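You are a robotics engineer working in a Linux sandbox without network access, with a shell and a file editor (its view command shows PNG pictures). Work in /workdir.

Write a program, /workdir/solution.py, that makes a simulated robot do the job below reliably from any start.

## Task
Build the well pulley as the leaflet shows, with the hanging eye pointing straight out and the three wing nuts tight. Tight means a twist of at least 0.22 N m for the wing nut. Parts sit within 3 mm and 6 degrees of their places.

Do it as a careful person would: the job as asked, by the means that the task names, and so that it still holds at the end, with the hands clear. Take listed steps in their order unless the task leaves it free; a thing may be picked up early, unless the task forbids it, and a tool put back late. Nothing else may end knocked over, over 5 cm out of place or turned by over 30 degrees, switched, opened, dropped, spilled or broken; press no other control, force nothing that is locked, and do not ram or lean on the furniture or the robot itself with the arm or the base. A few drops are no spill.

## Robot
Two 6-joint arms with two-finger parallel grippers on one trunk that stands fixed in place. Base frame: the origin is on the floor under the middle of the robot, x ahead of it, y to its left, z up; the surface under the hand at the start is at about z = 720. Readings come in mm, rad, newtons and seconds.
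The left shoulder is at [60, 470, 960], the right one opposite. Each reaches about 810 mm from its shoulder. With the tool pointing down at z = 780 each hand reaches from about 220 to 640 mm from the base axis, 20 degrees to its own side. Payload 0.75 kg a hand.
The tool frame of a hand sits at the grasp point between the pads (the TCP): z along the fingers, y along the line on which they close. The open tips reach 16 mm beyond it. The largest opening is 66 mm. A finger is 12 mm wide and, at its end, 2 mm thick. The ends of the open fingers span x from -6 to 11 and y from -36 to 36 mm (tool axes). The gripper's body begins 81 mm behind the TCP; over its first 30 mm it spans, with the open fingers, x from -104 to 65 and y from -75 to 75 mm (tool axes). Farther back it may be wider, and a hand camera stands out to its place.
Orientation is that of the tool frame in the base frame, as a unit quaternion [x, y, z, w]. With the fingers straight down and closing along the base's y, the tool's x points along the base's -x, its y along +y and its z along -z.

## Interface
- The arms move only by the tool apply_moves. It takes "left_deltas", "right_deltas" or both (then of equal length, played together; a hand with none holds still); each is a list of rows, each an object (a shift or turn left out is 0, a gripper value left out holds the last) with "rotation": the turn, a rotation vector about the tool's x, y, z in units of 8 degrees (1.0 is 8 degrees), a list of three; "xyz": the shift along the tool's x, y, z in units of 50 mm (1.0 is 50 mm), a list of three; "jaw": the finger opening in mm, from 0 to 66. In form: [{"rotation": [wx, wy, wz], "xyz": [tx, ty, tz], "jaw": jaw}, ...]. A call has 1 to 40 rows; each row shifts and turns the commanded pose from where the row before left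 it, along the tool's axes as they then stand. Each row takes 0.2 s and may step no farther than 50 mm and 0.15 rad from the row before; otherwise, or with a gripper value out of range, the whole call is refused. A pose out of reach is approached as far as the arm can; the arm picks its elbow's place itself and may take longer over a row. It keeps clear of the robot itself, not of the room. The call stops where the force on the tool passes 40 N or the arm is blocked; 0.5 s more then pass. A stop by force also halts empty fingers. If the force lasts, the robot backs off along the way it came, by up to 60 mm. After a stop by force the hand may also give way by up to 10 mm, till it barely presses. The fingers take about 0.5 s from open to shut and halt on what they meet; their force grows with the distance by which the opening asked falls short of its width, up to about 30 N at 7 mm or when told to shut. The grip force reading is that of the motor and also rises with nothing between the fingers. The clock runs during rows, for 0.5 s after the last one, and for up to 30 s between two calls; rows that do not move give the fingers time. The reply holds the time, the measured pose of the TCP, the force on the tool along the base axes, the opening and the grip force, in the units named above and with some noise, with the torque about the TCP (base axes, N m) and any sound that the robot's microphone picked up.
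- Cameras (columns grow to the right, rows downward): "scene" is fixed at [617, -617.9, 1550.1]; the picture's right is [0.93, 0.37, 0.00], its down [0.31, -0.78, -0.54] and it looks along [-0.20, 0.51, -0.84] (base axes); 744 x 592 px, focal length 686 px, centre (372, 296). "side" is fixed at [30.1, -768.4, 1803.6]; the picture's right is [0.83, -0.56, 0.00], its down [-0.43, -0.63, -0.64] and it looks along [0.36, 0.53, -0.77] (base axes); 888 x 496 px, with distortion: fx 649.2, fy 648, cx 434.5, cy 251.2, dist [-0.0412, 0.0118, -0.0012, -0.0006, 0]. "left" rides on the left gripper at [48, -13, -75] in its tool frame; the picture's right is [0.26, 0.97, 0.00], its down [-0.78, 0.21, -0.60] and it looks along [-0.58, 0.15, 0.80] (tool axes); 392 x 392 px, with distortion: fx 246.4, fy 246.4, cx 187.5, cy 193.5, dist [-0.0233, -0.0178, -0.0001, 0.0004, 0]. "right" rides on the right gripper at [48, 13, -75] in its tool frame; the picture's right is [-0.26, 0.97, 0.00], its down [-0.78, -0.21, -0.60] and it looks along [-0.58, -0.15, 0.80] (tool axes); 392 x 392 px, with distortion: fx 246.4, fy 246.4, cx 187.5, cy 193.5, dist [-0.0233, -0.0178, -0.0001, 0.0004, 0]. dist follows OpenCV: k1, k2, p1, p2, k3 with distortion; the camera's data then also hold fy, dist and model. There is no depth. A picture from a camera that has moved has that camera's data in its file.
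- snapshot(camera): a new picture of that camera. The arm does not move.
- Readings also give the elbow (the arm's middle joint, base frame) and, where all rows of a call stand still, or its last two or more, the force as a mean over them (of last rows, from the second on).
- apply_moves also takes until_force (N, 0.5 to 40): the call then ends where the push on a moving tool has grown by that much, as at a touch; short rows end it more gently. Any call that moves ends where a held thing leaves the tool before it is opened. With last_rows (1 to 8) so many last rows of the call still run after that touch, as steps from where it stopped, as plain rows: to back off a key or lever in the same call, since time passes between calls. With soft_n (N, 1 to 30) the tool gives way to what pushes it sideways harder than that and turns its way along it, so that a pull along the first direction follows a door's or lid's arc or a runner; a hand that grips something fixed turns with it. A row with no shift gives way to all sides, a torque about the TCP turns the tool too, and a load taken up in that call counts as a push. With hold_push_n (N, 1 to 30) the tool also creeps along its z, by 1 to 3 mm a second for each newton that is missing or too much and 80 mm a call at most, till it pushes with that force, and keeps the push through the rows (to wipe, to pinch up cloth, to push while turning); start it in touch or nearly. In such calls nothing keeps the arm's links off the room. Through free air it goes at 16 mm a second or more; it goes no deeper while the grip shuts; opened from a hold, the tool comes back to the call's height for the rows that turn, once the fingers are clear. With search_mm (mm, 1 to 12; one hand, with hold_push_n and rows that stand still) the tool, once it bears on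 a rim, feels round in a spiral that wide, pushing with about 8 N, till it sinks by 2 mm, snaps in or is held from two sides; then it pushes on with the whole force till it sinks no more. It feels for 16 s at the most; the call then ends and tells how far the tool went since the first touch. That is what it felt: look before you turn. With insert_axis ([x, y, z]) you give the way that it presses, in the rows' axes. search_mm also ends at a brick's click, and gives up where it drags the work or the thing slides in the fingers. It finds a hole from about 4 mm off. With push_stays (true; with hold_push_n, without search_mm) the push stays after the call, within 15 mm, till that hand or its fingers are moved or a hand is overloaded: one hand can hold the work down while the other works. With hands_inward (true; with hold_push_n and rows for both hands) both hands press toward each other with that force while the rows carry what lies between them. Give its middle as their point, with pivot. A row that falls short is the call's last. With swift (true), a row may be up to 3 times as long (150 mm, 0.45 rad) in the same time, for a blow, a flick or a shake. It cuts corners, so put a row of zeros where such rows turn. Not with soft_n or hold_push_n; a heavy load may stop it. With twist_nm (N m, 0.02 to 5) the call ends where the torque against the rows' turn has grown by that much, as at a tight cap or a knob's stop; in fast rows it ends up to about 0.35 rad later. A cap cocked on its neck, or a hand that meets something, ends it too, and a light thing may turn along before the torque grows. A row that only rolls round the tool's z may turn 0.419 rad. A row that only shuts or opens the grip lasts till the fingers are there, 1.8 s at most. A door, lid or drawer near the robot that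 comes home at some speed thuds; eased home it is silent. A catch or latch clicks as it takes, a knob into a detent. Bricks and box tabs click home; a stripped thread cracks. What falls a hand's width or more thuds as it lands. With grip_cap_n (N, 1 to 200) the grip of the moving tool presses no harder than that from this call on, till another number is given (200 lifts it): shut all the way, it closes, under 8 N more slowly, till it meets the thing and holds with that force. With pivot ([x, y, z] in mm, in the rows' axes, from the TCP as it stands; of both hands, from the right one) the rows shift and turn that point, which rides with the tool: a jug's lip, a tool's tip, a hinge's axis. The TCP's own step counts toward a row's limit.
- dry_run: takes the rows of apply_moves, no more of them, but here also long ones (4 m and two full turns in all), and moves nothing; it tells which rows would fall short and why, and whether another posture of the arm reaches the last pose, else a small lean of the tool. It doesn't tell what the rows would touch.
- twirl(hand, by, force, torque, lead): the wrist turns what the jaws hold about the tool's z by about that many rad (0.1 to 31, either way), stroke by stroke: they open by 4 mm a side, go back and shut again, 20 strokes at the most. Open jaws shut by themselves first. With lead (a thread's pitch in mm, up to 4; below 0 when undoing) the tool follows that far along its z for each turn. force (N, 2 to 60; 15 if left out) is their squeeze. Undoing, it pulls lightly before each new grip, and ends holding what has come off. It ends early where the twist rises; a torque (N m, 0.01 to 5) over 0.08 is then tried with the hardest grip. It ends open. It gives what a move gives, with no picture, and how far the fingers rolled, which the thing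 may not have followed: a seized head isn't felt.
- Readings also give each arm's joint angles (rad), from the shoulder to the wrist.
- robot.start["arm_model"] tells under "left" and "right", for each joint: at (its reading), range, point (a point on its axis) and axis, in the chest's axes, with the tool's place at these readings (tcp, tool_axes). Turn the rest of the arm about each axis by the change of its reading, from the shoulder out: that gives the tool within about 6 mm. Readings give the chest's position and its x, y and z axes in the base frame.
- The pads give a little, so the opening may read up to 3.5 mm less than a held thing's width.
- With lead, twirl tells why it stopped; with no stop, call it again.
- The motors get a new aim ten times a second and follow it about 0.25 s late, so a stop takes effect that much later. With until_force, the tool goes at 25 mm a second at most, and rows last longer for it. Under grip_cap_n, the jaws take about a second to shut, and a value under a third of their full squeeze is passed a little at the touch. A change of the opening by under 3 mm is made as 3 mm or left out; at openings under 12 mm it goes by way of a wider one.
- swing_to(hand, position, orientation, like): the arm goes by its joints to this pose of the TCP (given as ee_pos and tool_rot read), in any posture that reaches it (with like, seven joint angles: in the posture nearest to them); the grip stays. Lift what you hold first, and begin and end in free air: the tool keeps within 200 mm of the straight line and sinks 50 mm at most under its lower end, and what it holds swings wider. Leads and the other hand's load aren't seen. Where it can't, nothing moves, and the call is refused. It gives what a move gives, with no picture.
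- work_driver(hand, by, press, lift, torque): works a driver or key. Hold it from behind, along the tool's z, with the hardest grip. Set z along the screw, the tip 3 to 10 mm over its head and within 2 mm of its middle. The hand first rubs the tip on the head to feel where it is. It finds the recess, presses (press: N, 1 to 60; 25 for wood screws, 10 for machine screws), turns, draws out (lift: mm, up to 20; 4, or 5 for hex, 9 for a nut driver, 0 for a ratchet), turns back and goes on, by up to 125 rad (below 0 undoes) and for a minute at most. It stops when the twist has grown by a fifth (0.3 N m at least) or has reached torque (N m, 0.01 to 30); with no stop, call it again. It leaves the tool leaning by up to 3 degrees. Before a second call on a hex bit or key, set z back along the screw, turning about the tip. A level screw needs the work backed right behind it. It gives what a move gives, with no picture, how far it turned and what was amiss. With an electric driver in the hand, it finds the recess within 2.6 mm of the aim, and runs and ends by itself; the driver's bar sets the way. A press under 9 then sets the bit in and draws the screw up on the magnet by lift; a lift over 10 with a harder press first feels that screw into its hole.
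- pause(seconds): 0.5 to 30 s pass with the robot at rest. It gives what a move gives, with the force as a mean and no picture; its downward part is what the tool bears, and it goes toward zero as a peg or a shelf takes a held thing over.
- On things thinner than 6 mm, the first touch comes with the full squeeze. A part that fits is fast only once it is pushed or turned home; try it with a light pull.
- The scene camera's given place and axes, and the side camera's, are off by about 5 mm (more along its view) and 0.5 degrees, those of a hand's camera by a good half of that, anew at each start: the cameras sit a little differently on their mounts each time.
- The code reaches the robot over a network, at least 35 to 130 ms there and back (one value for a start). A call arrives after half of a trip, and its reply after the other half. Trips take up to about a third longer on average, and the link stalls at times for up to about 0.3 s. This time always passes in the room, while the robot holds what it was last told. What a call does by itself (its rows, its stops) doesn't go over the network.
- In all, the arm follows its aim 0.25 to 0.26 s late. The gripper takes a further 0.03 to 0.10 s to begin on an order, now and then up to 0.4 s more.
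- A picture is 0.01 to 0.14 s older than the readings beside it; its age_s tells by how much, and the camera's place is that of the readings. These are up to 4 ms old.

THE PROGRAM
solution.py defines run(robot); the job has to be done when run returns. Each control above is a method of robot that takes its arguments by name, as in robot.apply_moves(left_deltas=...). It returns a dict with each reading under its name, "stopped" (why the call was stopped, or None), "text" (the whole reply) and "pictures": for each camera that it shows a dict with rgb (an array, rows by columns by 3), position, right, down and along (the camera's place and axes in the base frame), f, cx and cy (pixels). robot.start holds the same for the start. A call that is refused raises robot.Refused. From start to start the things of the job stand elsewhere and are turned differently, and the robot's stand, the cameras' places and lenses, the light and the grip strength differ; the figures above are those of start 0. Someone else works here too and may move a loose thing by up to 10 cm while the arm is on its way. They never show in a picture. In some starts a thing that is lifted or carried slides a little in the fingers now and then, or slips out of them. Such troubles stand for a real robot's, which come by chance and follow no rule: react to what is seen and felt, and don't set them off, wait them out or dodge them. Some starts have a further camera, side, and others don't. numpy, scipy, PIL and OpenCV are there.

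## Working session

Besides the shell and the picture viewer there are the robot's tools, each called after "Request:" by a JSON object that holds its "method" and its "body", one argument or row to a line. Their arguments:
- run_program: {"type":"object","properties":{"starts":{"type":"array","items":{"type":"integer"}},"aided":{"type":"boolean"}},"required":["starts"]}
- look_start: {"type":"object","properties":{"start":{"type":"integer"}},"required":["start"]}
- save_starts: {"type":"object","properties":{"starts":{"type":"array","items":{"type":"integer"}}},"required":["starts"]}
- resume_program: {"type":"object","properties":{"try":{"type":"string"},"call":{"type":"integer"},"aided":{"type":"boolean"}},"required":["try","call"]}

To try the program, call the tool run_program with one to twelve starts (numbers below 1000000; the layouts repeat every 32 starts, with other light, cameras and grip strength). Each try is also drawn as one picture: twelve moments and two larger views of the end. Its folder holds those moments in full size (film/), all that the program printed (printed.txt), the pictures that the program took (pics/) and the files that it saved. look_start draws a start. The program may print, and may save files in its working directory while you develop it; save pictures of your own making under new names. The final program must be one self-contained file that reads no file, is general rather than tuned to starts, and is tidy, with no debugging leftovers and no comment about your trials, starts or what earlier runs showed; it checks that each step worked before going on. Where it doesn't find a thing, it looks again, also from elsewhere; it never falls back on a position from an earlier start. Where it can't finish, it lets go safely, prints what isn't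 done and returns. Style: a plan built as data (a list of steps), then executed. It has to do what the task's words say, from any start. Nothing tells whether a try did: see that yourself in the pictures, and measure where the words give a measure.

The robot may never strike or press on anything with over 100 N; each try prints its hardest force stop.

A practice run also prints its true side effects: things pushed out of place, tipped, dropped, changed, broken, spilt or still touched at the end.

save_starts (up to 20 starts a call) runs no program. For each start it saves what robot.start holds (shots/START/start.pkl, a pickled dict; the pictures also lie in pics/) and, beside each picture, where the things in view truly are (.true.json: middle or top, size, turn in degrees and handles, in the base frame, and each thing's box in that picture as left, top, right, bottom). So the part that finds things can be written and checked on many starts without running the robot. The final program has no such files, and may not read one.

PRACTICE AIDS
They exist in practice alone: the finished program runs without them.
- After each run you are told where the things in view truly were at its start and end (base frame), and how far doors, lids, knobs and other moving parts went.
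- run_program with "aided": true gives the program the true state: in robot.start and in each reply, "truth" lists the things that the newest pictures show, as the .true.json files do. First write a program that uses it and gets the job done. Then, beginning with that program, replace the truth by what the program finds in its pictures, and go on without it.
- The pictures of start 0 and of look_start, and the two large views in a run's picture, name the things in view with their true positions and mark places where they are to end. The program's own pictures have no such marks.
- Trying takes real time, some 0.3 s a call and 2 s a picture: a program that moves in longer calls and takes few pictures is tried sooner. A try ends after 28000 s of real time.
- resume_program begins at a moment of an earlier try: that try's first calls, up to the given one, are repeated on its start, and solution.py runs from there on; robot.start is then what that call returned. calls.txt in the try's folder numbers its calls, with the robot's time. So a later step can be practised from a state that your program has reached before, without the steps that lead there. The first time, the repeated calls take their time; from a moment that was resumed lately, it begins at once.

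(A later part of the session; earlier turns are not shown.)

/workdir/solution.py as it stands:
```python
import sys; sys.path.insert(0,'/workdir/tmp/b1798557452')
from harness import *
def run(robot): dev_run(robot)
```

```bash
cd /workdir; ls; wc -l src/*; cat dev/mk.sh; cat exp/full.py; ls runs | tail -20
```

```text
dev
exp
pics
runs
shots
solution.py
src
start0
tmp
truth_all.txt
   303 src/p1_geometry.py
   127 src/p2_arm.py
   467 src/p3_vision.py
   216 src/p4_motion.py
   325 src/p5_planning.py
   278 src/p6_finding.py
   297 src/p7_scout.py
   234 src/p8_handling.py
   343 src/p9a_building.py
   124 src/p9b_screwing.py
    71 src/p9c_plan.py
  2785 total
#!/bin/bash
# mk.sh experiment.py : builds a throw-away solution.py that imports the core from a build folder
cd /workdir
B=tmp/b$(date +%s); mkdir -p $B
cat src/p*.py > $B/core.py; cp dev/harness.py $B/
cp $B/core.py tmp/core.py
( echo "import sys; sys.path.insert(0,'/workdir/$B')"; echo "from harness import *"; cat $1 ) > solution.py
python3 -c "import ast;ast.parse(open('solution.py').read())" && python3 solution.py
def run(robot): dev_run(robot)
024_start121
024_start124
024_start96
024_start97
025_start106
025_start121
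025_start124
025_start96
026_start101
026_start103
026_start106
026_start121
026_start140
026_start142
026_start151
026_start96
027_start133
027_start138
027_start153
027_start174
```

```bash
cd /workdir; cat src/p9c_plan* src/p9b_screwing*
```

```text
# ------------------------------------------------------------------------------------------------------ the plan

@dataclass(frozen=True)
class Step:
    """One step of the job: its aim, and the builder's methods that reach and check it, with their arguments."""
    aim: str
    methods: tuple
    arguments: tuple = ()

    def do(self, builder):
        for method in self.methods:
            getattr(builder, method)(*self.arguments)


PLAN = [
    Step("find the kit", ("survey",)),
    Step("lay the studded strap on the mat", ("lay_out",)),
    Step("put a washer on the middle stud", ("fit",), (LOW_WASHER,)),
    Step("put the bush on the middle stud", ("fit",), (BUSH,)),
    Step("put the wheel on the bush", ("fit",), (WHEEL,)),
    Step("put the second washer on the middle stud", ("fit",), (HIGH_WASHER,)),
    Step("put the sleeve on one end stud", ("fit",), (SLEEVE,)),
    Step("put the eye on the other end stud", ("fit",), (EYE,)),
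    Step("put the drilled strap on the studs", ("fit",), (TOP_STRAP,)),
    Step("bring the drilled strap right down", ("bed_strap",)),
    Step("point the eye straight out", ("aim_eye",), (1.5,)),
    Step("run a wing nut down over the eye", ("fit", "run_down"), (EYE_NUT,)),
    Step("run a wing nut down over the wheel", ("fit", "run_down"), (WHEEL_NUT,)),
    Step("run a wing nut down over the sleeve", ("fit", "run_down"), (SLEEVE_NUT,)),
    Step("see that the eye still points straight out", ("aim_eye",), (3.5,)),
    Step("tighten the nut over the wheel", ("tighten",), (WHEEL_NUT,)),
    Step("tighten the nut over the eye", ("tighten",), (EYE_NUT,)),
    Step("tighten the nut over the sleeve", ("tighten",), (SLEEVE_NUT,)),
    Step("try the nut over the wheel again", ("tighten",), (WHEEL_NUT,)),
    Step("try the nut over the eye again", ("tighten",), (EYE_NUT,)),
    Step("try the nut over the sleeve again", ("tighten",), (SLEEVE_NUT,)),
    Step("check the pulley", ("check_pulley",)),
]
TRIES = 7


def succeeds(*actions):
    """Runs some actions; says what went wrong, if anything did."""
    try:
        for action in actions:
            action()
    except Exception as trouble:
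        print(f"  {trouble}")
        return False
    return True


def carry_out(step, builder):
    for attempt in range(TRIES):
        if succeeds(*[builder.look_again] * (attempt > 0), lambda: step.do(builder)):
            return True
        if not any(succeeds(builder.recover) for _ in range(3)):
            succeeds(builder.give_up_holds)
    return False


def run(robot):
    builder = Builder(robot)
    left = list(PLAN)
    while left and carry_out(left[0], builder):
        print(f"Done: {left.pop(0).aim}.")
    any(succeeds(builder.withdraw) for _ in range(3))
    if left:
        print("Not done: " + "; ".join(step.aim for step in left) + ".")


# ----------------------------------------------------------------------------------------------------- screwing

THREAD = 1.25 / (2 * np.pi)     # mm for each rad
STROKE_END, LAG = 1.95, 0.78    # the wrist's roll at the end of a stroke, and how far the wings then trail the fingers
SPANNER, CLEAR = 23, 54         # openings at which the fingers drive the wings, and pass round them
TIGHT, SNUG = 0.49, 0.41        # N m as read, aimed at and least: the 0.22 asked for, 0.12 of friction and a margin
PRESS = 24.0                    # N, which keeps the pulley from turning with the nut


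class Builder(Stacker):
    """Runs the wing nuts down and tightens them."""

    def roll(self, hand, to, jaw, pace=0.4, **options):
        """Sets the fingers and rolls the wrist alone. False if the roll is stopped."""
        rows, aim = [{"jaw": float(jaw)}], hand.aim
        for angle in np.linspace(aim[5], to, int(abs(to - aim[5]) / pace) + 2)[1:]:
            rows += hand.rows_for([np.r_[aim[:5], angle]])
        hand.way[5] = np.sign(to - aim[5])
        try:
            self.send(hand, rows[:40], **options)
        except Trouble:
            return False
        return True

    def watch_nut(self, hand, seat, moved=1.0):
        nut = self.seated[seat]
        self.tracker.doubt(nut, (0.05, 0.05, 0.1, 0.001, 0.001, 0.15))
        if self.refit([self.view(hand)], self.base, np.outer(vec(0.5, 2, 6) * moved, SHOVE), 0.55) < 0.33:
            raise Trouble("the pulley is not where it was seen")

    def run_down(self, seat):
        """Drives a nut round with the fingers beside its wings, half a turn a stroke, till it meets the strap."""
        hand, nut, point, stops = self.nearer_hand(self.stud(seat)), self.seated[seat], Z * 12, 0

        def tool(yaw, roll):
            return upright_tool(hand, self.stud(seat, np.clip(nut.pose.p[2] + 14, 58, 64)), yaw, point, roll)

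        self.reach_for(hand, nut, lambda: tool(self.where(nut).yaw, -1.2), CLEAR, 18)
        for _ in range(22):
            # The joints would creep on toward aims that still lead them.
            if hand.way[:3].any():
                self.relax(hand, 0)
            near = nut.pose.p[2] < seat.height + 1.7
            wings = hand.q[5] - wrap(self.where(nut).yaw - hand.tool.yaw, np.pi)
            free = self.roll(hand, STROKE_END, SPANNER, 0.12 if near else 0.4, twist_nm=0.1)
            stops = 0 if free else stops + 1
            turned = max(hand.q[5] - LAG - wings, 0)
            nut.pose = nut.pose.turned(rot(-Z * turned)).shifted(-Z * THREAD * turned)
            spare = self.base.pose.into(hand.tool.out(Z * 16))[2] - CLEAR / 2 * np.sin(hand.tool.tilt) - seat.height
            if spare < 2:
                self.rise(hand, 3.5 - spare)
                self.relax(hand, 0)
            self.roll(hand, STROKE_END - np.pi - LAG if free else hand.q[5] - LAG, CLEAR)
            self.watch_nut(hand, seat, 1 if free else 6)
            if stops and nut.pose.p[2] < seat.height + 2 * min(stops, 2):
                return self.rise(hand, 25)
            if stops == 3:
                break
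            self.settle(hand, tool(hand.tool.yaw if free else self.where(nut).yaw, hand.q[5] if free else -1.2), point, (1.3, 2), 3)
        raise Trouble("the nut does not run down")

    def bear_down(self, hand, goal, press):
        """A step toward a pose, which also brings the downward force nearer to press. Returns the twist."""
        lack = press - hand.force[2]
        self.send(hand, hand.rows_for([hand.strained(goal, PAD, np.clip(0.6 * lack, -8, 7) * (abs(lack) > 2))]) + [{}] * 2)
        return -hand.torque @ hand.tool.axis

    def wrench(self, hand, seat, press):
        """Grips a nut by its hub, presses the pulley on the mat, and turns against the wings. Returns the twist."""
        nut = self.seated[seat]

        def tool():
            halfway = upright_tool(hand, self.stud(seat, seat.height + 8.3), self.where(nut).yaw - 0.65, PAD, 0)
            return halfway.turned(rot(Z * 0.35), self.stud(seat))

        self.reach_for(hand, nut, tool, 27, 17)
        self.set_jaw(hand, 0)
        if not 12 < hand.width < 22:
            raise Trouble(f"the fingers shut to {hand.width} mm on the nut's hub")
        self.relax(hand, 0)
        start, twists, best = hand.tool, [0.0, 0.0], [0.0]
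        for _ in range(8):
            if hand.force[2] < press - 4 and hand.tool.p[2] > start.p[2] - 7:
                self.bear_down(hand, hand.tool, press + 3)
        while len(best) < 42 and best[-1] < TIGHT:
            goal = hand.tool.turned(rot(-Z * (0.06 if best[-1] < 0.3 else 0.04)), self.stud(seat))
            # Where the twist rises no more, the pulley is turning on the mat.
            if not hand.reaches(hand.solve(goal)) or len(best) > 7 and 0.35 < best[-1] < best[-7] + 0.02:
                break
            twists.append(self.bear_down(hand, goal, press))
            best.append(max(best[-1], np.mean(twists[-3:])))
        nut.pose = nut.pose.turned(rot(Z * rotvec(hand.tool.R @ start.R.T)[2] * 0.8))
        self.relax(hand, 0)
        self.set_jaw(hand, 30)
        self.rise(hand, 40)
        self.watch_nut(hand, seat, 3)
        return best[-1]

    def tighten(self, seat):
        for rounds in range(5):
            hand = self.nearer_hand(self.stud(seat))
            twist = self.wrench(hand, seat, PRESS + 2 * min(rounds, 2))
            if not any(self.measure(seat, each) for each in (hand, None)):
                raise Trouble("the nut is not seen on its stud")
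            down = self.seated[seat].pose.p[2] < seat.height + 3
            if twist > SNUG and down:
                return
            if twist < 0.25 or not down:
                self.run_down(seat)
        raise Trouble(f"the nut has not come tight; it took {twist:.2f} N m")

    def check_pulley(self):
        """Looks at the whole pulley and measures each part against its seat."""
        self.look_at([self.stud(seat, 25) for seat in NUTS], 170)
        for seat, thing in self.seated.items():
            turned = max(thing.pose.tilt, abs(thing.pose.yaw) * (seat is EYE))
            if norm(thing.pose.p - seat.pose().p) > 3 or turned > 6 * DEG:
                raise Trouble(f"the {seat.kind} is {norm(thing.pose.p - seat.pose().p):.1f} mm and {turned / DEG:.0f} degrees off")

    def withdraw(self):
        for hand in self.hands.values():
            self.park(hand)
```

```bash
cd /workdir; cat dev/harness.py; cat solution.py
```

```text
# development harness: imported by the throw-away solution.py
import pickle,os,time,sys,io
import core
from core import *
np.set_printoptions(precision=1,suppress=True,linewidth=200)
KIND={'rubber work mat':('mat',2),'small parts board':('parts board',12),'wheel board':('wheel board',9),'studded strap':('studded strap',28),'drilled strap':('drilled strap',2),'nylon washer':('washer',2),'brass bush':('bush',13),'spacer sleeve':('sleeve',18),'pulley wheel':('wheel',13),'hanging eye':('eye',0),'wing nut':('nut',10),'leaflet':('leaflet',0)}
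class Spy:
    """counts calls and logs replies"""
    def __init__(s,robot,n=0):
        s.r=robot;s.start=robot.start;s.Refused=robot.Refused;s.n=n;s.log=[]
    def __getattr__(s,k):
        f=getattr(s.r,k)
        def g(**kw):
            r=f(**kw);s.n+=1
            s.log.append((s.n,k,kw,{a:b for a,b in r.items() if a not in('pictures','text')}))
            if any(w in r['text'] for w in('heard','sound','microphone')) and LOG: log('   SOUND',s.n,r['text'][-120:].replace('\n',' '))
            if 'truth' in r: s.truth=r['truth']
            return r
        return g
class P(pickle.Pickler):
    def persistent_id(s,o):
        for k,v in SHAPES.items():
            if o is v: return k
        if isinstance(o,Spy): return '@robot'
class U(pickle.Unpickler):
    robot=None
    def persistent_load(s,k): return s.robot if k=='@robot' else SHAPES[k]
def save(rig,name,*extra):
    with open(f'cp_{name}.pkl','wb') as f: P(f).dump((rig.robot.n,rig,extra))
    print('checkpoint',name,'call',rig.robot.n)
def load(path,robot=None):
    u=U(open(path,'rb'));u.robot=Spy(robot) if robot else None
    n,rig,extra=u.load()
    if robot: rig.robot.n=n
    return (rig,*extra)
def truth_things(robot):
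    seen={}
    return [t for t in robot.start['truth'] if t['name'] in KIND]
def from_truth(robot,cls=None):
    robot=Spy(robot);T=truth_things(robot)
    rig=(cls or Rig)(robot,[KIND[t['name']][0] for t in T])
    for th,t in zip(rig.tracker.things,T):
        if t['tilt']>1: continue
        p=vec(*t['centre']);p[2]=t['foot_top_z'][0] if t['tilt']==0 else p[2]-KIND[t['name']][1]
        if th.kind=='leaflet': p=p-rot(Z*t['yaw']*DEG)@Y*96.5
        rig.tracker.put(th,flat(p,t['yaw']*DEG),(1,1,.1,.001,.001,.01) if t['tilt']==0 else (1,1,1,.02,.02,.02))
    return rig
def kind(rig,k): return [t for t in rig.tracker.things if t.kind==k]
def overlay(v,pairs,z=2,roi=None,mask=False):
    im=cv2.resize(v.rgb,None,fx=z,fy=z,interpolation=cv2.INTER_CUBIC)
    if mask: im[cv2.resize(v.free,im.shape[1::-1],interpolation=0)==0,2]=120
    for i,(sh,p) in enumerate(pairs):
        e=edges_in(v,sh,p,[x for j,x in enumerate(pairs) if j!=i])
        for x,y in np.rint((e.pixels+.5)*z-.5).astype(int):
            if x>=0 and y>=0: im[y:y+1,x:x+2]=(0,255,0)
    if roi is not None:
        c,h=roi;u=np.clip(np.rint(v.pixels(np.array(c,float))*z).astype(int),h,np.array(im.shape[1::-1])-h);im=im[u[1]-h:u[1]+h,u[0]-h:u[0]+h]
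    return im
def tile(ims,n,f='/workdir/tmp/a.png'):
    h=max(i.shape[0] for i in ims);w=max(i.shape[1] for i in ims)
    W=np.zeros((h*((len(ims)+n-1)//n),w*n,3),np.uint8)
    for i,im in enumerate(ims): W[i//n*h:i//n*h+im.shape[0],i%n*w:i%n*w+im.shape[1]]=im
    cv2.imwrite(f,W[...,::-1])
SHOTS=[]
def shot(rig,hand,things=None,fit=True):
    v=rig.look(hand,things) if fit else rig.view(hand)
    pairs=[(t.kind,rig.where(t)) for t in rig.tracker.known()]
    v._ridges=None;del v.colour
    SHOTS.append((v,pairs,hand.tool))
    return v
def dump(rig):
    pickle.dump((SHOTS,rig.robot.log),open('shots.pkl','wb'))
def tr(rig,name): return [(t['centre'],t['yaw'],t['tilt']) for t in rig.robot.truth if name in t['name']]
def joint_move(rig,hand,goal,**kw):
    q=hand.solve(goal);assert hand.reaches(q),q
    n=np.abs((q-hand.q)*vec(550,550,400,200,200,150)).max()/28
    rig.follow(hand,[hand.q+(q-hand.q)*s for s in eased(n)],**kw)

import copy,builtins,traceback
LOG=None
def log(*a):
    LOG.write(' '.join(str(x) for x in a).replace('np.float64','')+'\n');LOG.flush()
def near_truth(rig,thing):
    T=[t for t in getattr(rig.robot,'truth',None) or [] if KIND.get(t['name'],[0])[0]==thing.kind]
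    if not T or thing.pose is None: return ''
    c=rig.where(thing).out(thing.shape.centre);t=min(T,key=lambda t:norm(vec(*t['centre'])-c))
    return 'TRUE%s y%.0f t%s'%(np.array(t['centre']).astype(int),t['yaw'],t['tilt'])
def desc(rig,t):
    if t.pose is None: return t.kind+' None'
    p=rig.where(t);return '%s %s y%.0f t%.0f s%.2f %s'%(t.kind,p.out(t.shape.centre).round().astype(int),p.yaw/DEG,p.tilt/DEG,t.support,near_truth(rig,t))
def rel(rig,t,seat):
    p=rig.base.pose.inv()@rig.where(t);return '%s y%.0f t%.1f s%.2f'%(p.p-X*seat.along,p.yaw/DEG,p.tilt/DEG,t.support)
class Dev(Builder):
    def L(s,*a): log('[%d|%d]'%(s.robot.n,len(SHOTS)),*a)
    def view(s,hand):
        v=Builder.view(s,hand);w=copy.copy(v);w._ridges=w.colour=w.rgb=w.free=w.gain=w._lit=None
        SHOTS.append([w,[(t.kind,s.where(t)) for t in s.tracker.known()],hand.tool,s.robot.n]);s.last_view=v;return v
    def reshot(s,hand):
        SHOTS[-1][0].pose=s.last_view.pose;SHOTS[-1][1:3]=[(t.kind,s.where(t)) for t in s.tracker.known()],hand.tool
    def look(s,hand,things=None):
        v=Builder.look(s,hand,things);s.reshot(hand);return v
    def refit(s,views,thing,*a):
        r=Builder.refit(s,views,thing,*a)
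        if views and views[-1] is s.last_view: s.tracker.aim(s.last_view);s.reshot(s.hands[s.last_view.name])
        if r<.45 and thing.holder is None: s.L('  refit',thing.kind,'s%.2f'%r)
        return r
    def check_hold(s,hand,thing):
        p=thing.pose
        try: return Builder.check_hold(s,hand,thing)
        finally:
            if thing.holder is hand:
                c=thing.shape.centre;d=norm(p.out(c)-thing.pose.out(c));a=between(p.axis,thing.pose.axis)/DEG
                if d>1.5 or a>4 or thing.support<.55: s.L('  hold moved %.1f mm %.0f deg s%.2f w%.1f'%(d,a,thing.support,hand.width))
    def survey(s):
        Builder.survey(s)
        for t in s.tracker.things[4:]: s.L('  ',desc(s,t))
    def inspect(s,thing):
        r=Builder.inspect(s,thing);s.L(' inspect',desc(s,thing));return r
    def look_over(s,*a):
        s.L(' look_over');return Builder.look_over(s,*a)
    def raster(s,n):
        s.L(' raster',n);return Builder.raster(s,n)
    def plan(s,thing,goals,limit=12.):
        t0=time.process_time();p=Builder.plan(s,thing,goals,limit)
        s.L(' plan',len(goals.costs),'%.1fs'%(time.process_time()-t0),p and '%s cost %.2f w%d tilt %.0f rise %.1f'%(p.hand.name,p.cost,p.grip.width,between((thing.pose@p.like@p.grip.tool).axis,-Z)/DEG,p.rise));return p
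    def take(s,thing,plan,*a):
        Builder.take(s,thing,plan,*a);s.L(' took w%.1f'%plan.hand.width,desc(s,thing))
    def let_go(s,hand,thing):
        s.L(' let go',desc(s,thing),'F%.0f handtilt %.0f'%(hand.force[2],between(hand.tool.axis,-Z)/DEG));Builder.let_go(s,hand,thing)
    def put_on(s,hand,thing,seat):
        s.putting=thing,seat
        try: Builder.put_on(s,hand,thing,seat)
        finally: s.putting=None
    putting=None
    def lower(s,hand,*a):
        r=Builder.lower(s,hand,*a)
        if s.putting: s.L('  lowered left %.1f F%.0f'%(r,hand.force[2]),rel(s,*s.putting))
        elif r>1.5: s.L('  lowered left %.1f F%.0f'%(r,hand.force[2]))
        return r
    def measure(s,seat,hand=None):
        r=Builder.measure(s,seat,hand);t=s.seated[seat];s.L(' measure',bool(hand),rel(s,t,seat),near_truth(s,t));s.reshot(hand or s.right);return r
    def press_home(s,seat): s.L(' PRESS');Builder.press_home(s,seat)
    def roll(s,hand,to,jaw,*a,**k):
        r=Builder.roll(s,hand,to,jaw,*a,**k)
        if jaw==SPANNER or not r: s.rolled='q5 %.2f T%.2f w%.1f %s'%(hand.q[5],-hand.torque@hand.tool.axis,hand.width,s.reply['stopped'] or '')
        if not r: s.L('  roll',jaw,s.rolled)
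        return r
    rolled=''
    def watch_nut(s,hand,seat,*a):
        try: Builder.watch_nut(s,hand,seat,*a)
        finally: t=s.seated[seat];s.L('  nut',rel(s,t,seat),near_truth(s,t),s.rolled[:22],'base y%.0f'%(s.base.pose.yaw/DEG));s.rolled=''
    twists={}
    def wrench(s,hand,seat,press):
        n=len(s.robot.log)
        try:
            t=Builder.wrench(s,hand,seat,press);s.twists.setdefault(seat,[]).append(round(float(t),2));return t
        finally:
            h=hand.name;R=[r for _,k,_,r in s.robot.log[n:] if k=='apply_moves' and r[h+'_finger_force']>5]
            s.L('  wrench tilt %.0f'%(between(hand.tool.axis,-Z)/DEG),' '.join('%.0f/%.2f/%.0f/%.0f'%(r[h+'_joint angles'][-1]/DEG,-vec(*r[h+'_wrist_torque'])@hand.read(r).axis,r[h+'_ft_force'][2],r[h+'_grip_width']) for r in R))
    def rearrange(s,thing,seat,lying):
        s.L(' rearrange',lying);return Builder.rearrange(s,thing,seat,lying)
    def shake(s,hand):
        Builder.shake(s,hand);s.L(' shake w%.1f'%hand.width,[t['foot_top_z'] for t in getattr(s.robot,'truth',[]) if t['name']=='drilled strap'])
    def bed_strap(s):
        try: Builder.bed_strap(s)
        finally: t=s.seated[TOP_STRAP];s.L(' bedded',t.pose.out(np.outer((-PITCH,PITCH),X))[:,2],near_truth(s,t),[t['foot_top_z'] for t in getattr(s.robot,'truth',[]) if t['name']=='drilled strap'])
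    def nudge(s,thing):
        s.L(' NUDGE');Builder.nudge(s,thing);s.L(' nudged',desc(s,thing))
    def recover(s):
        s.L(' recover');Builder.recover(s)
def dev_run(robot,plan=None,cls=None,rig=None):
    """the program's own run, with a logging builder"""
    global LOG
    LOG=open('log.txt','w');spy=rig.robot if rig else Spy(robot);made=[];troubles=[]
    def make(r):
        made.append(rig or (cls or Dev)(r));return made[0]
    def say(t):
        made[0].L(('TROUBLE'+t if t[0]==' ' else t),'t%.0f cpu%.0f'%(made[0].reply.get('time',0),time.process_time()))
        if sys.exc_info()[0] not in (None,Trouble): log(traceback.format_exc());troubles.append(traceback.format_exc()[-300:])
        if t[0]==' ': troubles.append('%d:%s'%(spy.n,t.strip()[:70]))
        if t[:3]=='Not': troubles.append(t[:60])
    core.Builder,core.print=make,say
    if plan: core.PLAN=plan
    try: core.run(spy)
    except Exception:
        log(traceback.format_exc());troubles.append(traceback.format_exc()[-500:])
    finally:
        dump(made[0]);print('calls',spy.n,'cpu %.0f'%time.process_time(),troubles[:12],{s.along:t for s,t in made[0].twists.items()})
def truth_now(rig,*names):
    return [(t['name'].split()[-1],t['centre'],t['yaw'],t['tilt']) for t in rig.robot.truth if any(n in t['name'] for n in names)]
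import sys; sys.path.insert(0,'/workdir/tmp/b1798557452')
from harness import *
def run(robot): dev_run(robot)
```

Request:
{"method": "run_program", "body": {
  "starts": [168,171,173,175,176,178,179,182],
  "aided": true
}}

```text
start 168: the program ran to its end; ended at 3565 s after 2216 calls; force stops 1, the hardest at 40 N; side effects: none; picture: runs/028_start168/film.png
truly, at the start (base frame, mm): studded strap middle [515.0, 25.0, 753.0], turned -90.0 degrees; nylon washer middle [460.0, -240.0, 739.0], turned -90.0 degrees; nylon washer middle [460.0, -298.0, 739.0], turned -90.0 degrees; brass bush middle [544.0, -178.0, 742.0], turned 167.0 degrees; pulley wheel middle [491.0, 270.0, 742.0], turned -52.0 degrees; spacer sleeve middle [506.0, -179.0, 747.0], turned -127.0 degrees; hanging eye middle [561.0, -259.0, 736.0], turned -148.0 degrees; drilled strap middle [465.0, 403.0, 739.0], turned 6.0 degrees; wing nut middle [431.0, -145.0, 728.0], turned 57.0 degrees; wing nut middle [393.0, -240.0, 739.0], turned -90.0 degrees; wing nut middle [426.0, -351.0, 726.0], turned -6.0 degrees; rubber work mat middle [515.0, 25.0, 722.0], turned -90.0 degrees; small parts board middle [465.0, -240.0, 732.0], turned -90.0 degrees; wheel board middle [473.0, 334.0, 729.0], turned -84.0 degrees; leaflet middle [700.0, 40.0, 853.0], turned -90.0 degrees
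truly, at the end (base frame, mm): studded strap middle [418.0, 28.0, 752.0], turned 132.0 degrees; nylon washer middle [419.0, 28.0, 730.0], turned 160.0 degrees; brass bush middle [418.0, 28.0, 746.0], turned 83.0 degrees; pulley wheel middle [417.0, 28.0, 745.0], turned -136.0 degrees; spacer sleeve middle [468.0, -26.0, 748.0], turned 87.0 degrees; hanging eye middle [349.0, 103.0, 742.0], turned 134.0 degrees; drilled strap middle [418.0, 28.0, 765.0], turned -48.0 degrees; wing nut middle [466.0, -27.0, 780.0], turned 160.0 degrees; wing nut middle [367.0, 83.0, 774.0], turned -125.0 degrees; wing nut middle [416.0, 28.0, 777.0], turned 59.0 degrees; wheel board middle [473.0, 334.0, 729.0], turned -84.0 degrees; blue t-shirt middle [513.0, -606.0, 765.0], its own corners (two of the hem, then the upper outer ends) [[613.0, -650.0, 722.0], [580.0, -631.0, 721.0], [610.0, -566.0, 750.0], [610.0, -581.0, 724.0]], the middle of its top edge [455.0, -584.0, 798.0], 12% lying open; small parts board middle [462.0, -238.0, 732.0], turned -90.0 degrees
calls 2216 cpu 203 ['627:no grip takes the nut to its stud', '653:the fingers met something on their way to the nut', '677:no grip takes the nut to its stud', '843:the fingers met something on their way to the nut', '1206:no grip takes the nut to its stud', '1558:the right hand did not get there: stopped in row 3 (right hand): the f', "1680:the fingers shut to 10.0 mm on the nut's hub", '2049:the pulley is not where it was seen', '2118:the pulley is not where it was seen', '2143:the fingers met something on their way to the nut', '2163:the fingers met something on their way to the nut', '2181:the fingers met something on their way to the nut'] {0: [0.4, 0.65, 0.41], 75.0: [0.51], -75.0: [0.2, 0.39, 0.39, 0.36, 0.5]}

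start 171: the program ran to its end; ended at 2159 s after 1463 calls; force stops 0; side effects: none; picture: runs/028_start171/film.png
truly, at the start (base frame, mm): studded strap middle [451.0, -48.0, 753.0], turned -89.0 degrees; nylon washer middle [410.0, -290.0, 739.0], turned -90.0 degrees; nylon washer middle [410.0, -348.0, 739.0], turned -90.0 degrees; brass bush middle [519.0, -247.0, 742.0], turned -16.0 degrees; pulley wheel middle [436.0, 228.0, 742.0], turned 20.0 degrees; spacer sleeve middle [285.0, -350.0, 728.0], turned -88.0 degrees; hanging eye middle [466.0, -372.0, 736.0], turned 95.0 degrees; drilled strap middle [424.0, 350.0, 739.0], turned -4.0 degrees; wing nut middle [295.0, -230.0, 726.0], turned -84.0 degrees; wing nut middle [345.0, -405.0, 726.0], turned 7.0 degrees; wing nut middle [541.0, -342.0, 726.0], turned -172.0 degrees; rubber work mat middle [451.0, -48.0, 722.0], turned -89.0 degrees; small parts board middle [415.0, -290.0, 732.0], turned -90.0 degrees; wheel board middle [419.0, 280.0, 729.0], turned -94.0 degrees; leaflet middle [650.0, -10.0, 853.0], turned -90.0 degrees; blue t-shirt middle [464.0, -656.0, 765.0], its own corners (two of the hem, then the upper outer ends) [[563.0, -700.0, 722.0], [530.0, -681.0, 721.0], [560.0, -616.0, 750.0], [561.0, -631.0, 724.0]], the middle of its top edge [405.0, -634.0, 798.0], 12% lying open
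truly, at the end (base frame, mm): studded strap middle [387.0, -96.0, 753.0], turned -108.0 degrees; nylon washer middle [387.0, -95.0, 762.0], turned 6.0 degrees; nylon washer middle [387.0, -96.0, 731.0], turned -19.0 degrees; pulley wheel middle [387.0, -96.0, 746.0], turned 11.0 degrees; spacer sleeve middle [409.0, -25.0, 747.0], turned 65.0 degrees; hanging eye middle [356.0, -193.0, 747.0], turned -108.0 degrees; drilled strap middle [387.0, -96.0, 766.0], turned 73.0 degrees; wing nut middle [365.0, -166.0, 778.0], turned 52.0 degrees; wing nut middle [387.0, -96.0, 778.0], turned -148.0 degrees; wing nut middle [409.0, -25.0, 778.0], turned -129.0 degrees; small parts board middle [410.0, -290.0, 732.0], turned -91.0 degrees; wheel board middle [418.0, 281.0, 729.0], turned -94.0 degrees; blue t-shirt middle [464.0, -656.0, 765.0], its own corners (two of the hem, then the upper outer ends) [[563.0, -700.0, 722.0], [530.0, -681.0, 721.0], [560.0, -616.0, 750.0], [561.0, -631.0, 724.0]], the middle of its top edge [405.0, -634.0, 798.0], 12% lying open; low wooden stool middle [613.0, 600.0, 790.0], turned -93.0 degrees
calls 1463 cpu 120 [] {0: [0.49, 0.51], 75.0: [0.49, 0.51], -75.0: [0.27, 0.49, 0.51]}

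start 173: the program ran to its end; ended at 3100 s after 1968 calls; force stops 0; side effects: none; picture: runs/028_start173/film.png
truly, at the start (base frame, mm): studded strap middle [496.0, -35.0, 753.0], turned -89.0 degrees; nylon washer middle [460.0, -290.0, 739.0], turned -90.0 degrees; nylon washer middle [460.0, -348.0, 739.0], turned -90.0 degrees; brass bush middle [436.0, -239.0, 742.0], turned -157.0 degrees; pulley wheel middle [474.0, 228.0, 742.0], turned 16.0 degrees; spacer sleeve middle [578.0, -239.0, 738.0], turned 65.0 degrees; hanging eye middle [530.0, -319.0, 745.0], turned -90.0 degrees; drilled strap middle [427.0, 349.0, 739.0], turned 6.0 degrees; wing nut middle [354.0, -306.0, 728.0], turned 125.0 degrees; wing nut middle [423.0, -320.0, 735.0], turned 103.0 degrees; wing nut middle [452.0, -403.0, 726.0], turned 12.0 degrees; small parts board middle [465.0, -290.0, 732.0], turned -90.0 degrees; blue t-shirt middle [513.0, -656.0, 765.0], its own corners (two of the hem, then the upper outer ends) [[613.0, -700.0, 722.0], [580.0, -681.0, 721.0], [610.0, -616.0, 750.0], [610.0, -631.0, 724.0]], the middle of its top edge [455.0, -634.0, 798.0], 12% lying open; rubber work mat middle [496.0, -35.0, 722.0], turned -89.0 degrees; wheel board middle [434.0, 280.0, 729.0], turned -84.0 degrees
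truly, at the end (base frame, mm): studded strap middle [382.0, 83.0, 750.0], turned 102.0 degrees; nylon washer middle [382.0, 83.0, 760.0], turned -158.0 degrees; nylon washer middle [384.0, 83.0, 729.0], turned -173.0 degrees; brass bush middle [382.0, 83.0, 744.0], turned 121.0 degrees; pulley wheel middle [382.0, 83.0, 744.0], turned -115.0 degrees; spacer sleeve middle [398.0, 10.0, 745.0], turned -117.0 degrees; hanging eye middle [364.0, 183.0, 743.0], turned 98.0 degrees; drilled strap middle [382.0, 82.0, 764.0], turned -78.0 degrees; wing nut middle [395.0, 10.0, 777.0], turned -10.0 degrees; wing nut middle [366.0, 155.0, 775.0], turned -109.0 degrees; wing nut middle [380.0, 83.0, 776.0], turned -118.0 degrees; wheel board middle [437.0, 291.0, 729.0], turned -86.0 degrees; small parts board middle [467.0, -292.0, 732.0], turned -89.0 degrees; blue t-shirt middle [513.0, -656.0, 765.0], its own corners (two of the hem, then the upper outer ends) [[613.0, -700.0, 722.0], [580.0, -681.0, 721.0], [610.0, -616.0, 750.0], [610.0, -631.0, 724.0]], the middle of its top edge [455.0, -634.0, 798.0], 12% lying open
calls 1968 cpu 177 ['746:the fingers shut to 10.0 mm on the nut', '864:the right hand did not get there: stopped in row 2 (right hand): the h', '1752:the pulley is not where it was seen', '1808:the pulley is not where it was seen', '1834:the fingers met something on their way to the nut', '1849:the fingers met something on their way to the nut', '1906:the pulley is not where it was seen', '1942:the fingers met something on their way to the nut', '1965:the fingers met something on their way to the nut', 'Not done: tighten the nut over the sleeve; try the nut over '] {0: [0.5], 75.0: [0.5], -75.0: [0.18, 0.51]}

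start 175: the program ran to its end; ended at 2542 s after 1630 calls; force stops 0; side effects: none; picture: runs/028_start175/film.png
truly, at the start (base frame, mm): studded strap middle [465.0, 75.0, 753.0], turned -90.0 degrees; nylon washer middle [410.0, -190.0, 739.0], turned -90.0 degrees; nylon washer middle [410.0, -248.0, 739.0], turned -90.0 degrees; brass bush middle [432.0, -92.0, 733.0], turned 64.0 degrees; pulley wheel middle [412.0, 326.0, 742.0], turned -76.0 degrees; spacer sleeve middle [492.0, -113.0, 747.0], turned 118.0 degrees; hanging eye middle [480.0, -219.0, 745.0], turned -90.0 degrees; drilled strap middle [385.0, 438.0, 739.0], turned 14.0 degrees; wing nut middle [379.0, -123.0, 735.0], turned 93.0 degrees; wing nut middle [343.0, -190.0, 739.0], turned -90.0 degrees; wing nut middle [477.0, -299.0, 728.0], turned 95.0 degrees; rubber work mat middle [465.0, 75.0, 722.0], turned -90.0 degrees; small parts board middle [415.0, -190.0, 732.0], turned -90.0 degrees; leaflet middle [650.0, 90.0, 853.0], turned -90.0 degrees; wheel board middle [402.0, 370.0, 729.0], turned -76.0 degrees
truly, at the end (base frame, mm): studded strap middle [408.0, 52.0, 753.0], turned -114.0 degrees; nylon washer middle [408.0, 52.0, 762.0], turned -43.0 degrees; nylon washer middle [408.0, 52.0, 731.0], turned -37.0 degrees; pulley wheel middle [407.0, 52.0, 746.0], turned -83.0 degrees; spacer sleeve middle [438.0, 119.0, 747.0], turned 173.0 degrees; hanging eye middle [367.0, -42.0, 747.0], turned -113.0 degrees; drilled strap middle [407.0, 52.0, 766.0], turned -114.0 degrees; wing nut middle [438.0, 119.0, 778.0], turned -45.0 degrees; wing nut middle [377.0, -16.0, 778.0], turned 152.0 degrees; wing nut middle [408.0, 52.0, 778.0], turned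 164.0 degrees; wheel board middle [402.0, 370.0, 729.0], turned -76.0 degrees; blue t-shirt middle [463.0, -556.0, 765.0], its own corners (two of the hem, then the upper outer ends) [[563.0, -600.0, 722.0], [530.0, -581.0, 721.0], [560.0, -516.0, 750.0], [560.0, -531.0, 724.0]], the middle of its top edge [405.0, -534.0, 798.0], 12% lying open; small parts board middle [412.0, -187.0, 732.0], turned -90.0 degrees
calls 1630 cpu 113 ['168:the studded strap does not stay where it is laid'] {0: [0.52, 0.52], 75.0: [0.5, 0.5], -75.0: [0.3, 0.56, 0.69]}

start 176: the program ran to its end; ended at 2015 s after 1312 calls; force stops 0; side effects: none; picture: runs/028_start176/film.png
truly, at the start (base frame, mm): studded strap middle [465.0, -75.0, 753.0], turned -90.0 degrees; nylon washer middle [402.0, -340.0, 739.0], turned -89.0 degrees; nylon washer middle [403.0, -398.0, 739.0], turned -89.0 degrees; brass bush middle [330.0, -295.0, 742.0], turned -146.0 degrees; pulley wheel middle [432.0, 165.0, 742.0], turned -90.0 degrees; spacer sleeve middle [369.0, -260.0, 747.0], turned -119.0 degrees; hanging eye middle [530.0, -414.0, 736.0], turned -179.0 degrees; drilled strap middle [432.0, 280.0, 739.0], turned 0.0 degrees; wing nut middle [293.0, -248.0, 728.0], turned -24.0 degrees; wing nut middle [335.0, -341.0, 739.0], turned -89.0 degrees; wing nut middle [344.0, -411.0, 736.0], turned 159.0 degrees; small parts board middle [407.0, -340.0, 732.0], turned -89.0 degrees; rubber work mat middle [465.0, -75.0, 722.0], turned -90.0 degrees; wheel board middle [432.0, 210.0, 729.0], turned -90.0 degrees; leaflet middle [650.0, -60.0, 853.0], turned -90.0 degrees; blue t-shirt middle [463.0, -706.0, 765.0], its own corners (two of the hem, then the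 upper outer ends) [[563.0, -750.0, 722.0], [530.0, -731.0, 721.0], [560.0, -666.0, 750.0], [560.0, -681.0, 724.0]], the middle of its top edge [405.0, -684.0, 798.0], 12% lying open
truly, at the end (base frame, mm): studded strap middle [409.0, -101.0, 753.0], turned -108.0 degrees; nylon washer middle [408.0, -101.0, 762.0], turned 10.0 degrees; nylon washer middle [409.0, -101.0, 731.0], turned -147.0 degrees; brass bush middle [409.0, -101.0, 746.0], turned -123.0 degrees; pulley wheel middle [408.0, -101.0, 746.0], turned 178.0 degrees; spacer sleeve middle [432.0, -30.0, 747.0], turned -62.0 degrees; hanging eye middle [377.0, -198.0, 747.0], turned -108.0 degrees; drilled strap middle [410.0, -100.0, 766.0], turned 72.0 degrees; wing nut middle [409.0, -101.0, 778.0], turned -62.0 degrees; wing nut middle [385.0, -171.0, 778.0], turned -100.0 degrees; wing nut middle [432.0, -31.0, 778.0], turned -26.0 degrees; small parts board middle [408.0, -339.0, 732.0], turned -89.0 degrees; wheel board middle [432.0, 210.0, 729.0], turned -90.0 degrees; low wooden stool middle [613.0, 550.0, 790.0], turned -93.0 degrees; blue t-shirt middle [463.0, -706.0, 765.0], its own corners (two of the hem, then the upper outer ends) [[563.0, -750.0, 722.0], [530.0, -731.0, 721.0], [560.0, -666.0, 750.0], [560.0, -681.0, 724.0]], the middle of its top edge [405.0, -684.0, 798.0], 12% lying open
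calls 1312 cpu 112 ['864:the fingers shut to 8.4 mm on the nut'] {0: [0.5, 0.5], 75.0: [0.49, 0.52], -75.0: [0.52, 0.5]}

start 178: the program ran to its end; ended at 2086 s after 1415 calls; force stops 0; side effects: none; picture: runs/028_start178/film.png
truly, at the start (base frame, mm): studded strap middle [524.0, -37.0, 753.0], turned -85.0 degrees; nylon washer middle [510.0, -290.0, 739.0], turned -90.0 degrees; nylon washer middle [510.0, -348.0, 739.0], turned -90.0 degrees; brass bush middle [574.0, -246.0, 742.0], turned -25.0 degrees; pulley wheel middle [540.0, 193.0, 742.0], turned 94.0 degrees; spacer sleeve middle [611.0, -229.0, 747.0], turned -150.0 degrees; hanging eye middle [580.0, -319.0, 745.0], turned -90.0 degrees; drilled strap middle [511.0, 353.0, 739.0], turned -6.0 degrees; wing nut middle [443.0, -232.0, 739.0], turned -90.0 degrees; wing nut middle [444.0, -303.0, 735.0], turned 157.0 degrees; wing nut middle [457.0, -356.0, 736.0], turned -25.0 degrees; small parts board middle [515.0, -290.0, 732.0], turned -90.0 degrees; rubber work mat middle [524.0, -37.0, 722.0], turned -85.0 degrees
truly, at the end (base frame, mm): studded strap middle [445.0, -29.0, 753.0], turned -114.0 degrees; nylon washer middle [444.0, -29.0, 762.0], turned -77.0 degrees; nylon washer middle [446.0, -29.0, 731.0], turned -81.0 degrees; brass bush middle [445.0, -29.0, 747.0], turned -52.0 degrees; pulley wheel middle [445.0, -29.0, 746.0], turned 71.0 degrees; spacer sleeve middle [475.0, 38.0, 750.0], turned 157.0 degrees; hanging eye middle [405.0, -123.0, 743.0], turned -113.0 degrees; drilled strap middle [444.0, -30.0, 766.0], turned 67.0 degrees; wing nut middle [413.0, -97.0, 775.0], turned 130.0 degrees; wing nut middle [473.0, 38.0, 781.0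], turned 119.0 degrees; wing nut middle [443.0, -29.0, 778.0], turned 148.0 degrees; wheel board middle [502.0, 284.0, 729.0], turned -97.0 degrees; small parts board middle [516.0, -290.0, 732.0], turned -89.0 degrees; blue t-shirt middle [564.0, -656.0, 765.0], its own corners (two of the hem, then the upper outer ends) [[663.0, -700.0, 722.0], [630.0, -681.0, 721.0], [660.0, -616.0, 750.0], [661.0, -631.0, 724.0]], the middle of its top edge [505.0, -634.0, 798.0], 12% lying open
calls 1415 cpu 102 [] {0: [0.38, 0.49, 0.49], 75.0: [0.5, 0.49], -75.0: [0.28, 0.52, 0.58]}

start 179: the program ran to its end; ended at 2306 s after 1482 calls; force stops 0; side effects: none; picture: runs/028_start179/film.png
truly, at the start (base frame, mm): studded strap middle [435.0, -85.0, 753.0], turned -89.0 degrees; nylon washer middle [410.0, -340.0, 739.0], turned -90.0 degrees; nylon washer middle [410.0, -398.0, 739.0], turned -90.0 degrees; brass bush middle [295.0, -350.0, 728.0], turned 105.0 degrees; pulley wheel middle [417.0, 180.0, 742.0], turned -86.0 degrees; spacer sleeve middle [401.0, -268.0, 747.0], turned 79.0 degrees; hanging eye middle [480.0, -369.0, 745.0], turned -90.0 degrees; drilled strap middle [409.0, 295.0, 739.0], turned 4.0 degrees; wing nut middle [298.0, -277.0, 727.0], turned -144.0 degrees; wing nut middle [348.0, -378.0, 736.0], turned 68.0 degrees; wing nut middle [441.0, -451.0, 726.0], turned -25.0 degrees; rubber work mat middle [435.0, -85.0, 722.0], turned -89.0 degrees; small parts board middle [415.0, -340.0, 732.0], turned -90.0 degrees; wheel board middle [414.0, 225.0, 729.0], turned -86.0 degrees; leaflet middle [644.0, -69.0, 853.0], turned -91.0 degrees; blue t-shirt middle [463.0, -706.0, 765.0], its own corners (two of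 the hem, then the upper outer ends) [[563.0, -750.0, 722.0], [530.0, -731.0, 721.0], [560.0, -666.0, 750.0], [560.0, -681.0, 724.0]], the middle of its top edge [405.0, -684.0, 798.0], 12% lying open
truly, at the end (base frame, mm): studded strap middle [395.0, -194.0, 753.0], turned 124.0 degrees; nylon washer middle [395.0, -194.0, 762.0], turned -108.0 degrees; nylon washer middle [395.0, -193.0, 731.0], turned 78.0 degrees; brass bush middle [394.0, -194.0, 746.0], turned 6.0 degrees; pulley wheel middle [394.0, -194.0, 746.0], turned 158.0 degrees; spacer sleeve middle [436.0, -256.0, 747.0], turned 30.0 degrees; hanging eye middle [339.0, -109.0, 747.0], turned 123.0 degrees; drilled strap middle [395.0, -195.0, 766.0], turned -56.0 degrees; wing nut middle [354.0, -132.0, 778.0], turned 10.0 degrees; wing nut middle [395.0, -194.0, 778.0], turned 7.0 degrees; wing nut middle [436.0, -256.0, 778.0], turned -2.0 degrees; small parts board middle [405.0, -370.0, 732.0], turned -93.0 degrees; wheel board middle [414.0, 225.0, 729.0], turned -86.0 degrees; low wooden stool middle [613.0, 550.0, 790.0], turned -93.0 degrees; blue t-shirt middle [463.0, -706.0, 765.0], its own corners (two of the hem, then the upper outer ends) [[563.0, -750.0, 722.0], [530.0, -731.0, 721.0], [560.0, -666.0, 750.0], [560.0, -681.0, 724.0]], the middle of its top edge [405.0, -684.0, 798.0], 12% lying open
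calls 1482 cpu 139 ['1257:the pulley is not where it was seen', '1321:the pulley is not where it was seen', '1373:the pulley is not where it was seen', '1434:the pulley is not where it was seen', '1456:the fingers met something on their way to the nut', '1468:the fingers met something on their way to the nut', '1480:the fingers met something on their way to the nut', 'Not done: tighten the nut over the eye; tighten the nut over'] {0: [0.37, 0.54], 75.0: [0.57]}

start 182: the program ran to its end; ended at 2673 s after 1740 calls; force stops 1, the hardest at 40 N; side effects: none; picture: runs/028_start182/film.png
truly, at the start (base frame, mm): studded strap middle [507.0, -29.0, 753.0], turned -89.0 degrees; nylon washer middle [459.0, -289.0, 739.0], turned -87.0 degrees; nylon washer middle [463.0, -347.0, 739.0], turned -87.0 degrees; brass bush middle [437.0, -185.0, 728.0], turned -30.0 degrees; pulley wheel middle [479.0, 228.0, 742.0], turned -88.0 degrees; spacer sleeve middle [440.0, -247.0, 747.0], turned -78.0 degrees; hanging eye middle [531.0, -315.0, 745.0], turned -87.0 degrees; drilled strap middle [476.0, 343.0, 739.0], turned 2.0 degrees; wing nut middle [389.0, -235.0, 739.0], turned -87.0 degrees; wing nut middle [438.0, -404.0, 726.0], turned -76.0 degrees; wing nut middle [396.0, -351.0, 739.0], turned -87.0 degrees; rubber work mat middle [507.0, -29.0, 722.0], turned -89.0 degrees; small parts board middle [464.0, -289.0, 732.0], turned -87.0 degrees; wheel board middle [478.0, 273.0, 729.0], turned -88.0 degrees; leaflet middle [700.0, -10.0, 853.0], turned -90.0 degrees
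truly, at the end (base frame, mm): studded strap middle [474.0, -80.0, 753.0], turned -178.0 degrees; nylon washer middle [473.0, -80.0, 731.0], turned -145.0 degrees; nylon washer middle [473.0, -80.0, 762.0], turned -179.0 degrees; brass bush middle [473.0, -80.0, 746.0], turned 9.0 degrees; pulley wheel middle [473.0, -80.0, 746.0], turned 154.0 degrees; spacer sleeve middle [547.0, -78.0, 747.0], turned 152.0 degrees; hanging eye middle [372.0, -83.0, 747.0], turned -178.0 degrees; drilled strap middle [474.0, -80.0, 766.0], turned 1.0 degrees; wing nut middle [400.0, -82.0, 778.0], turned -116.0 degrees; wing nut middle [548.0, -78.0, 778.0], turned 91.0 degrees; wing nut middle [474.0, -80.0, 778.0], turned -153.0 degrees; small parts board middle [463.0, -289.0, 732.0], turned -87.0 degrees; wheel board middle [474.0, 275.0, 729.0], turned -90.0 degrees; blue t-shirt middle [514.0, -656.0, 765.0], its own corners (two of the hem, then the upper outer ends) [[613.0, -700.0, 722.0], [580.0, -681.0, 721.0], [610.0, -616.0, 750.0], [611.0, -631.0, 724.0]], the middle of its top edge [455.0, -634.0, 798.0], 12% lying open
calls 1740 cpu 137 ['297:the left hand did not get there: stopped in row 11 (left hand): the he', '961:the right hand did not get there: stopped in row 3 (right hand): the h', '1581:the right hand did not get there: stopped in row 3 (right hand): the f', '1656:the pulley is not where it was seen', '1682:the fingers met something on their way to the nut', '1698:the fingers met something on their way to the nut', '1712:the fingers met something on their way to the nut', '1725:the fingers met something on their way to the nut', '1738:the fingers met something on their way to the nut', 'Not done: try the nut over the eye again; try the nut over t'] {0: [0.5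, 0.49], 75.0: [0.49], -75.0: [0.2, 0.5]}
```

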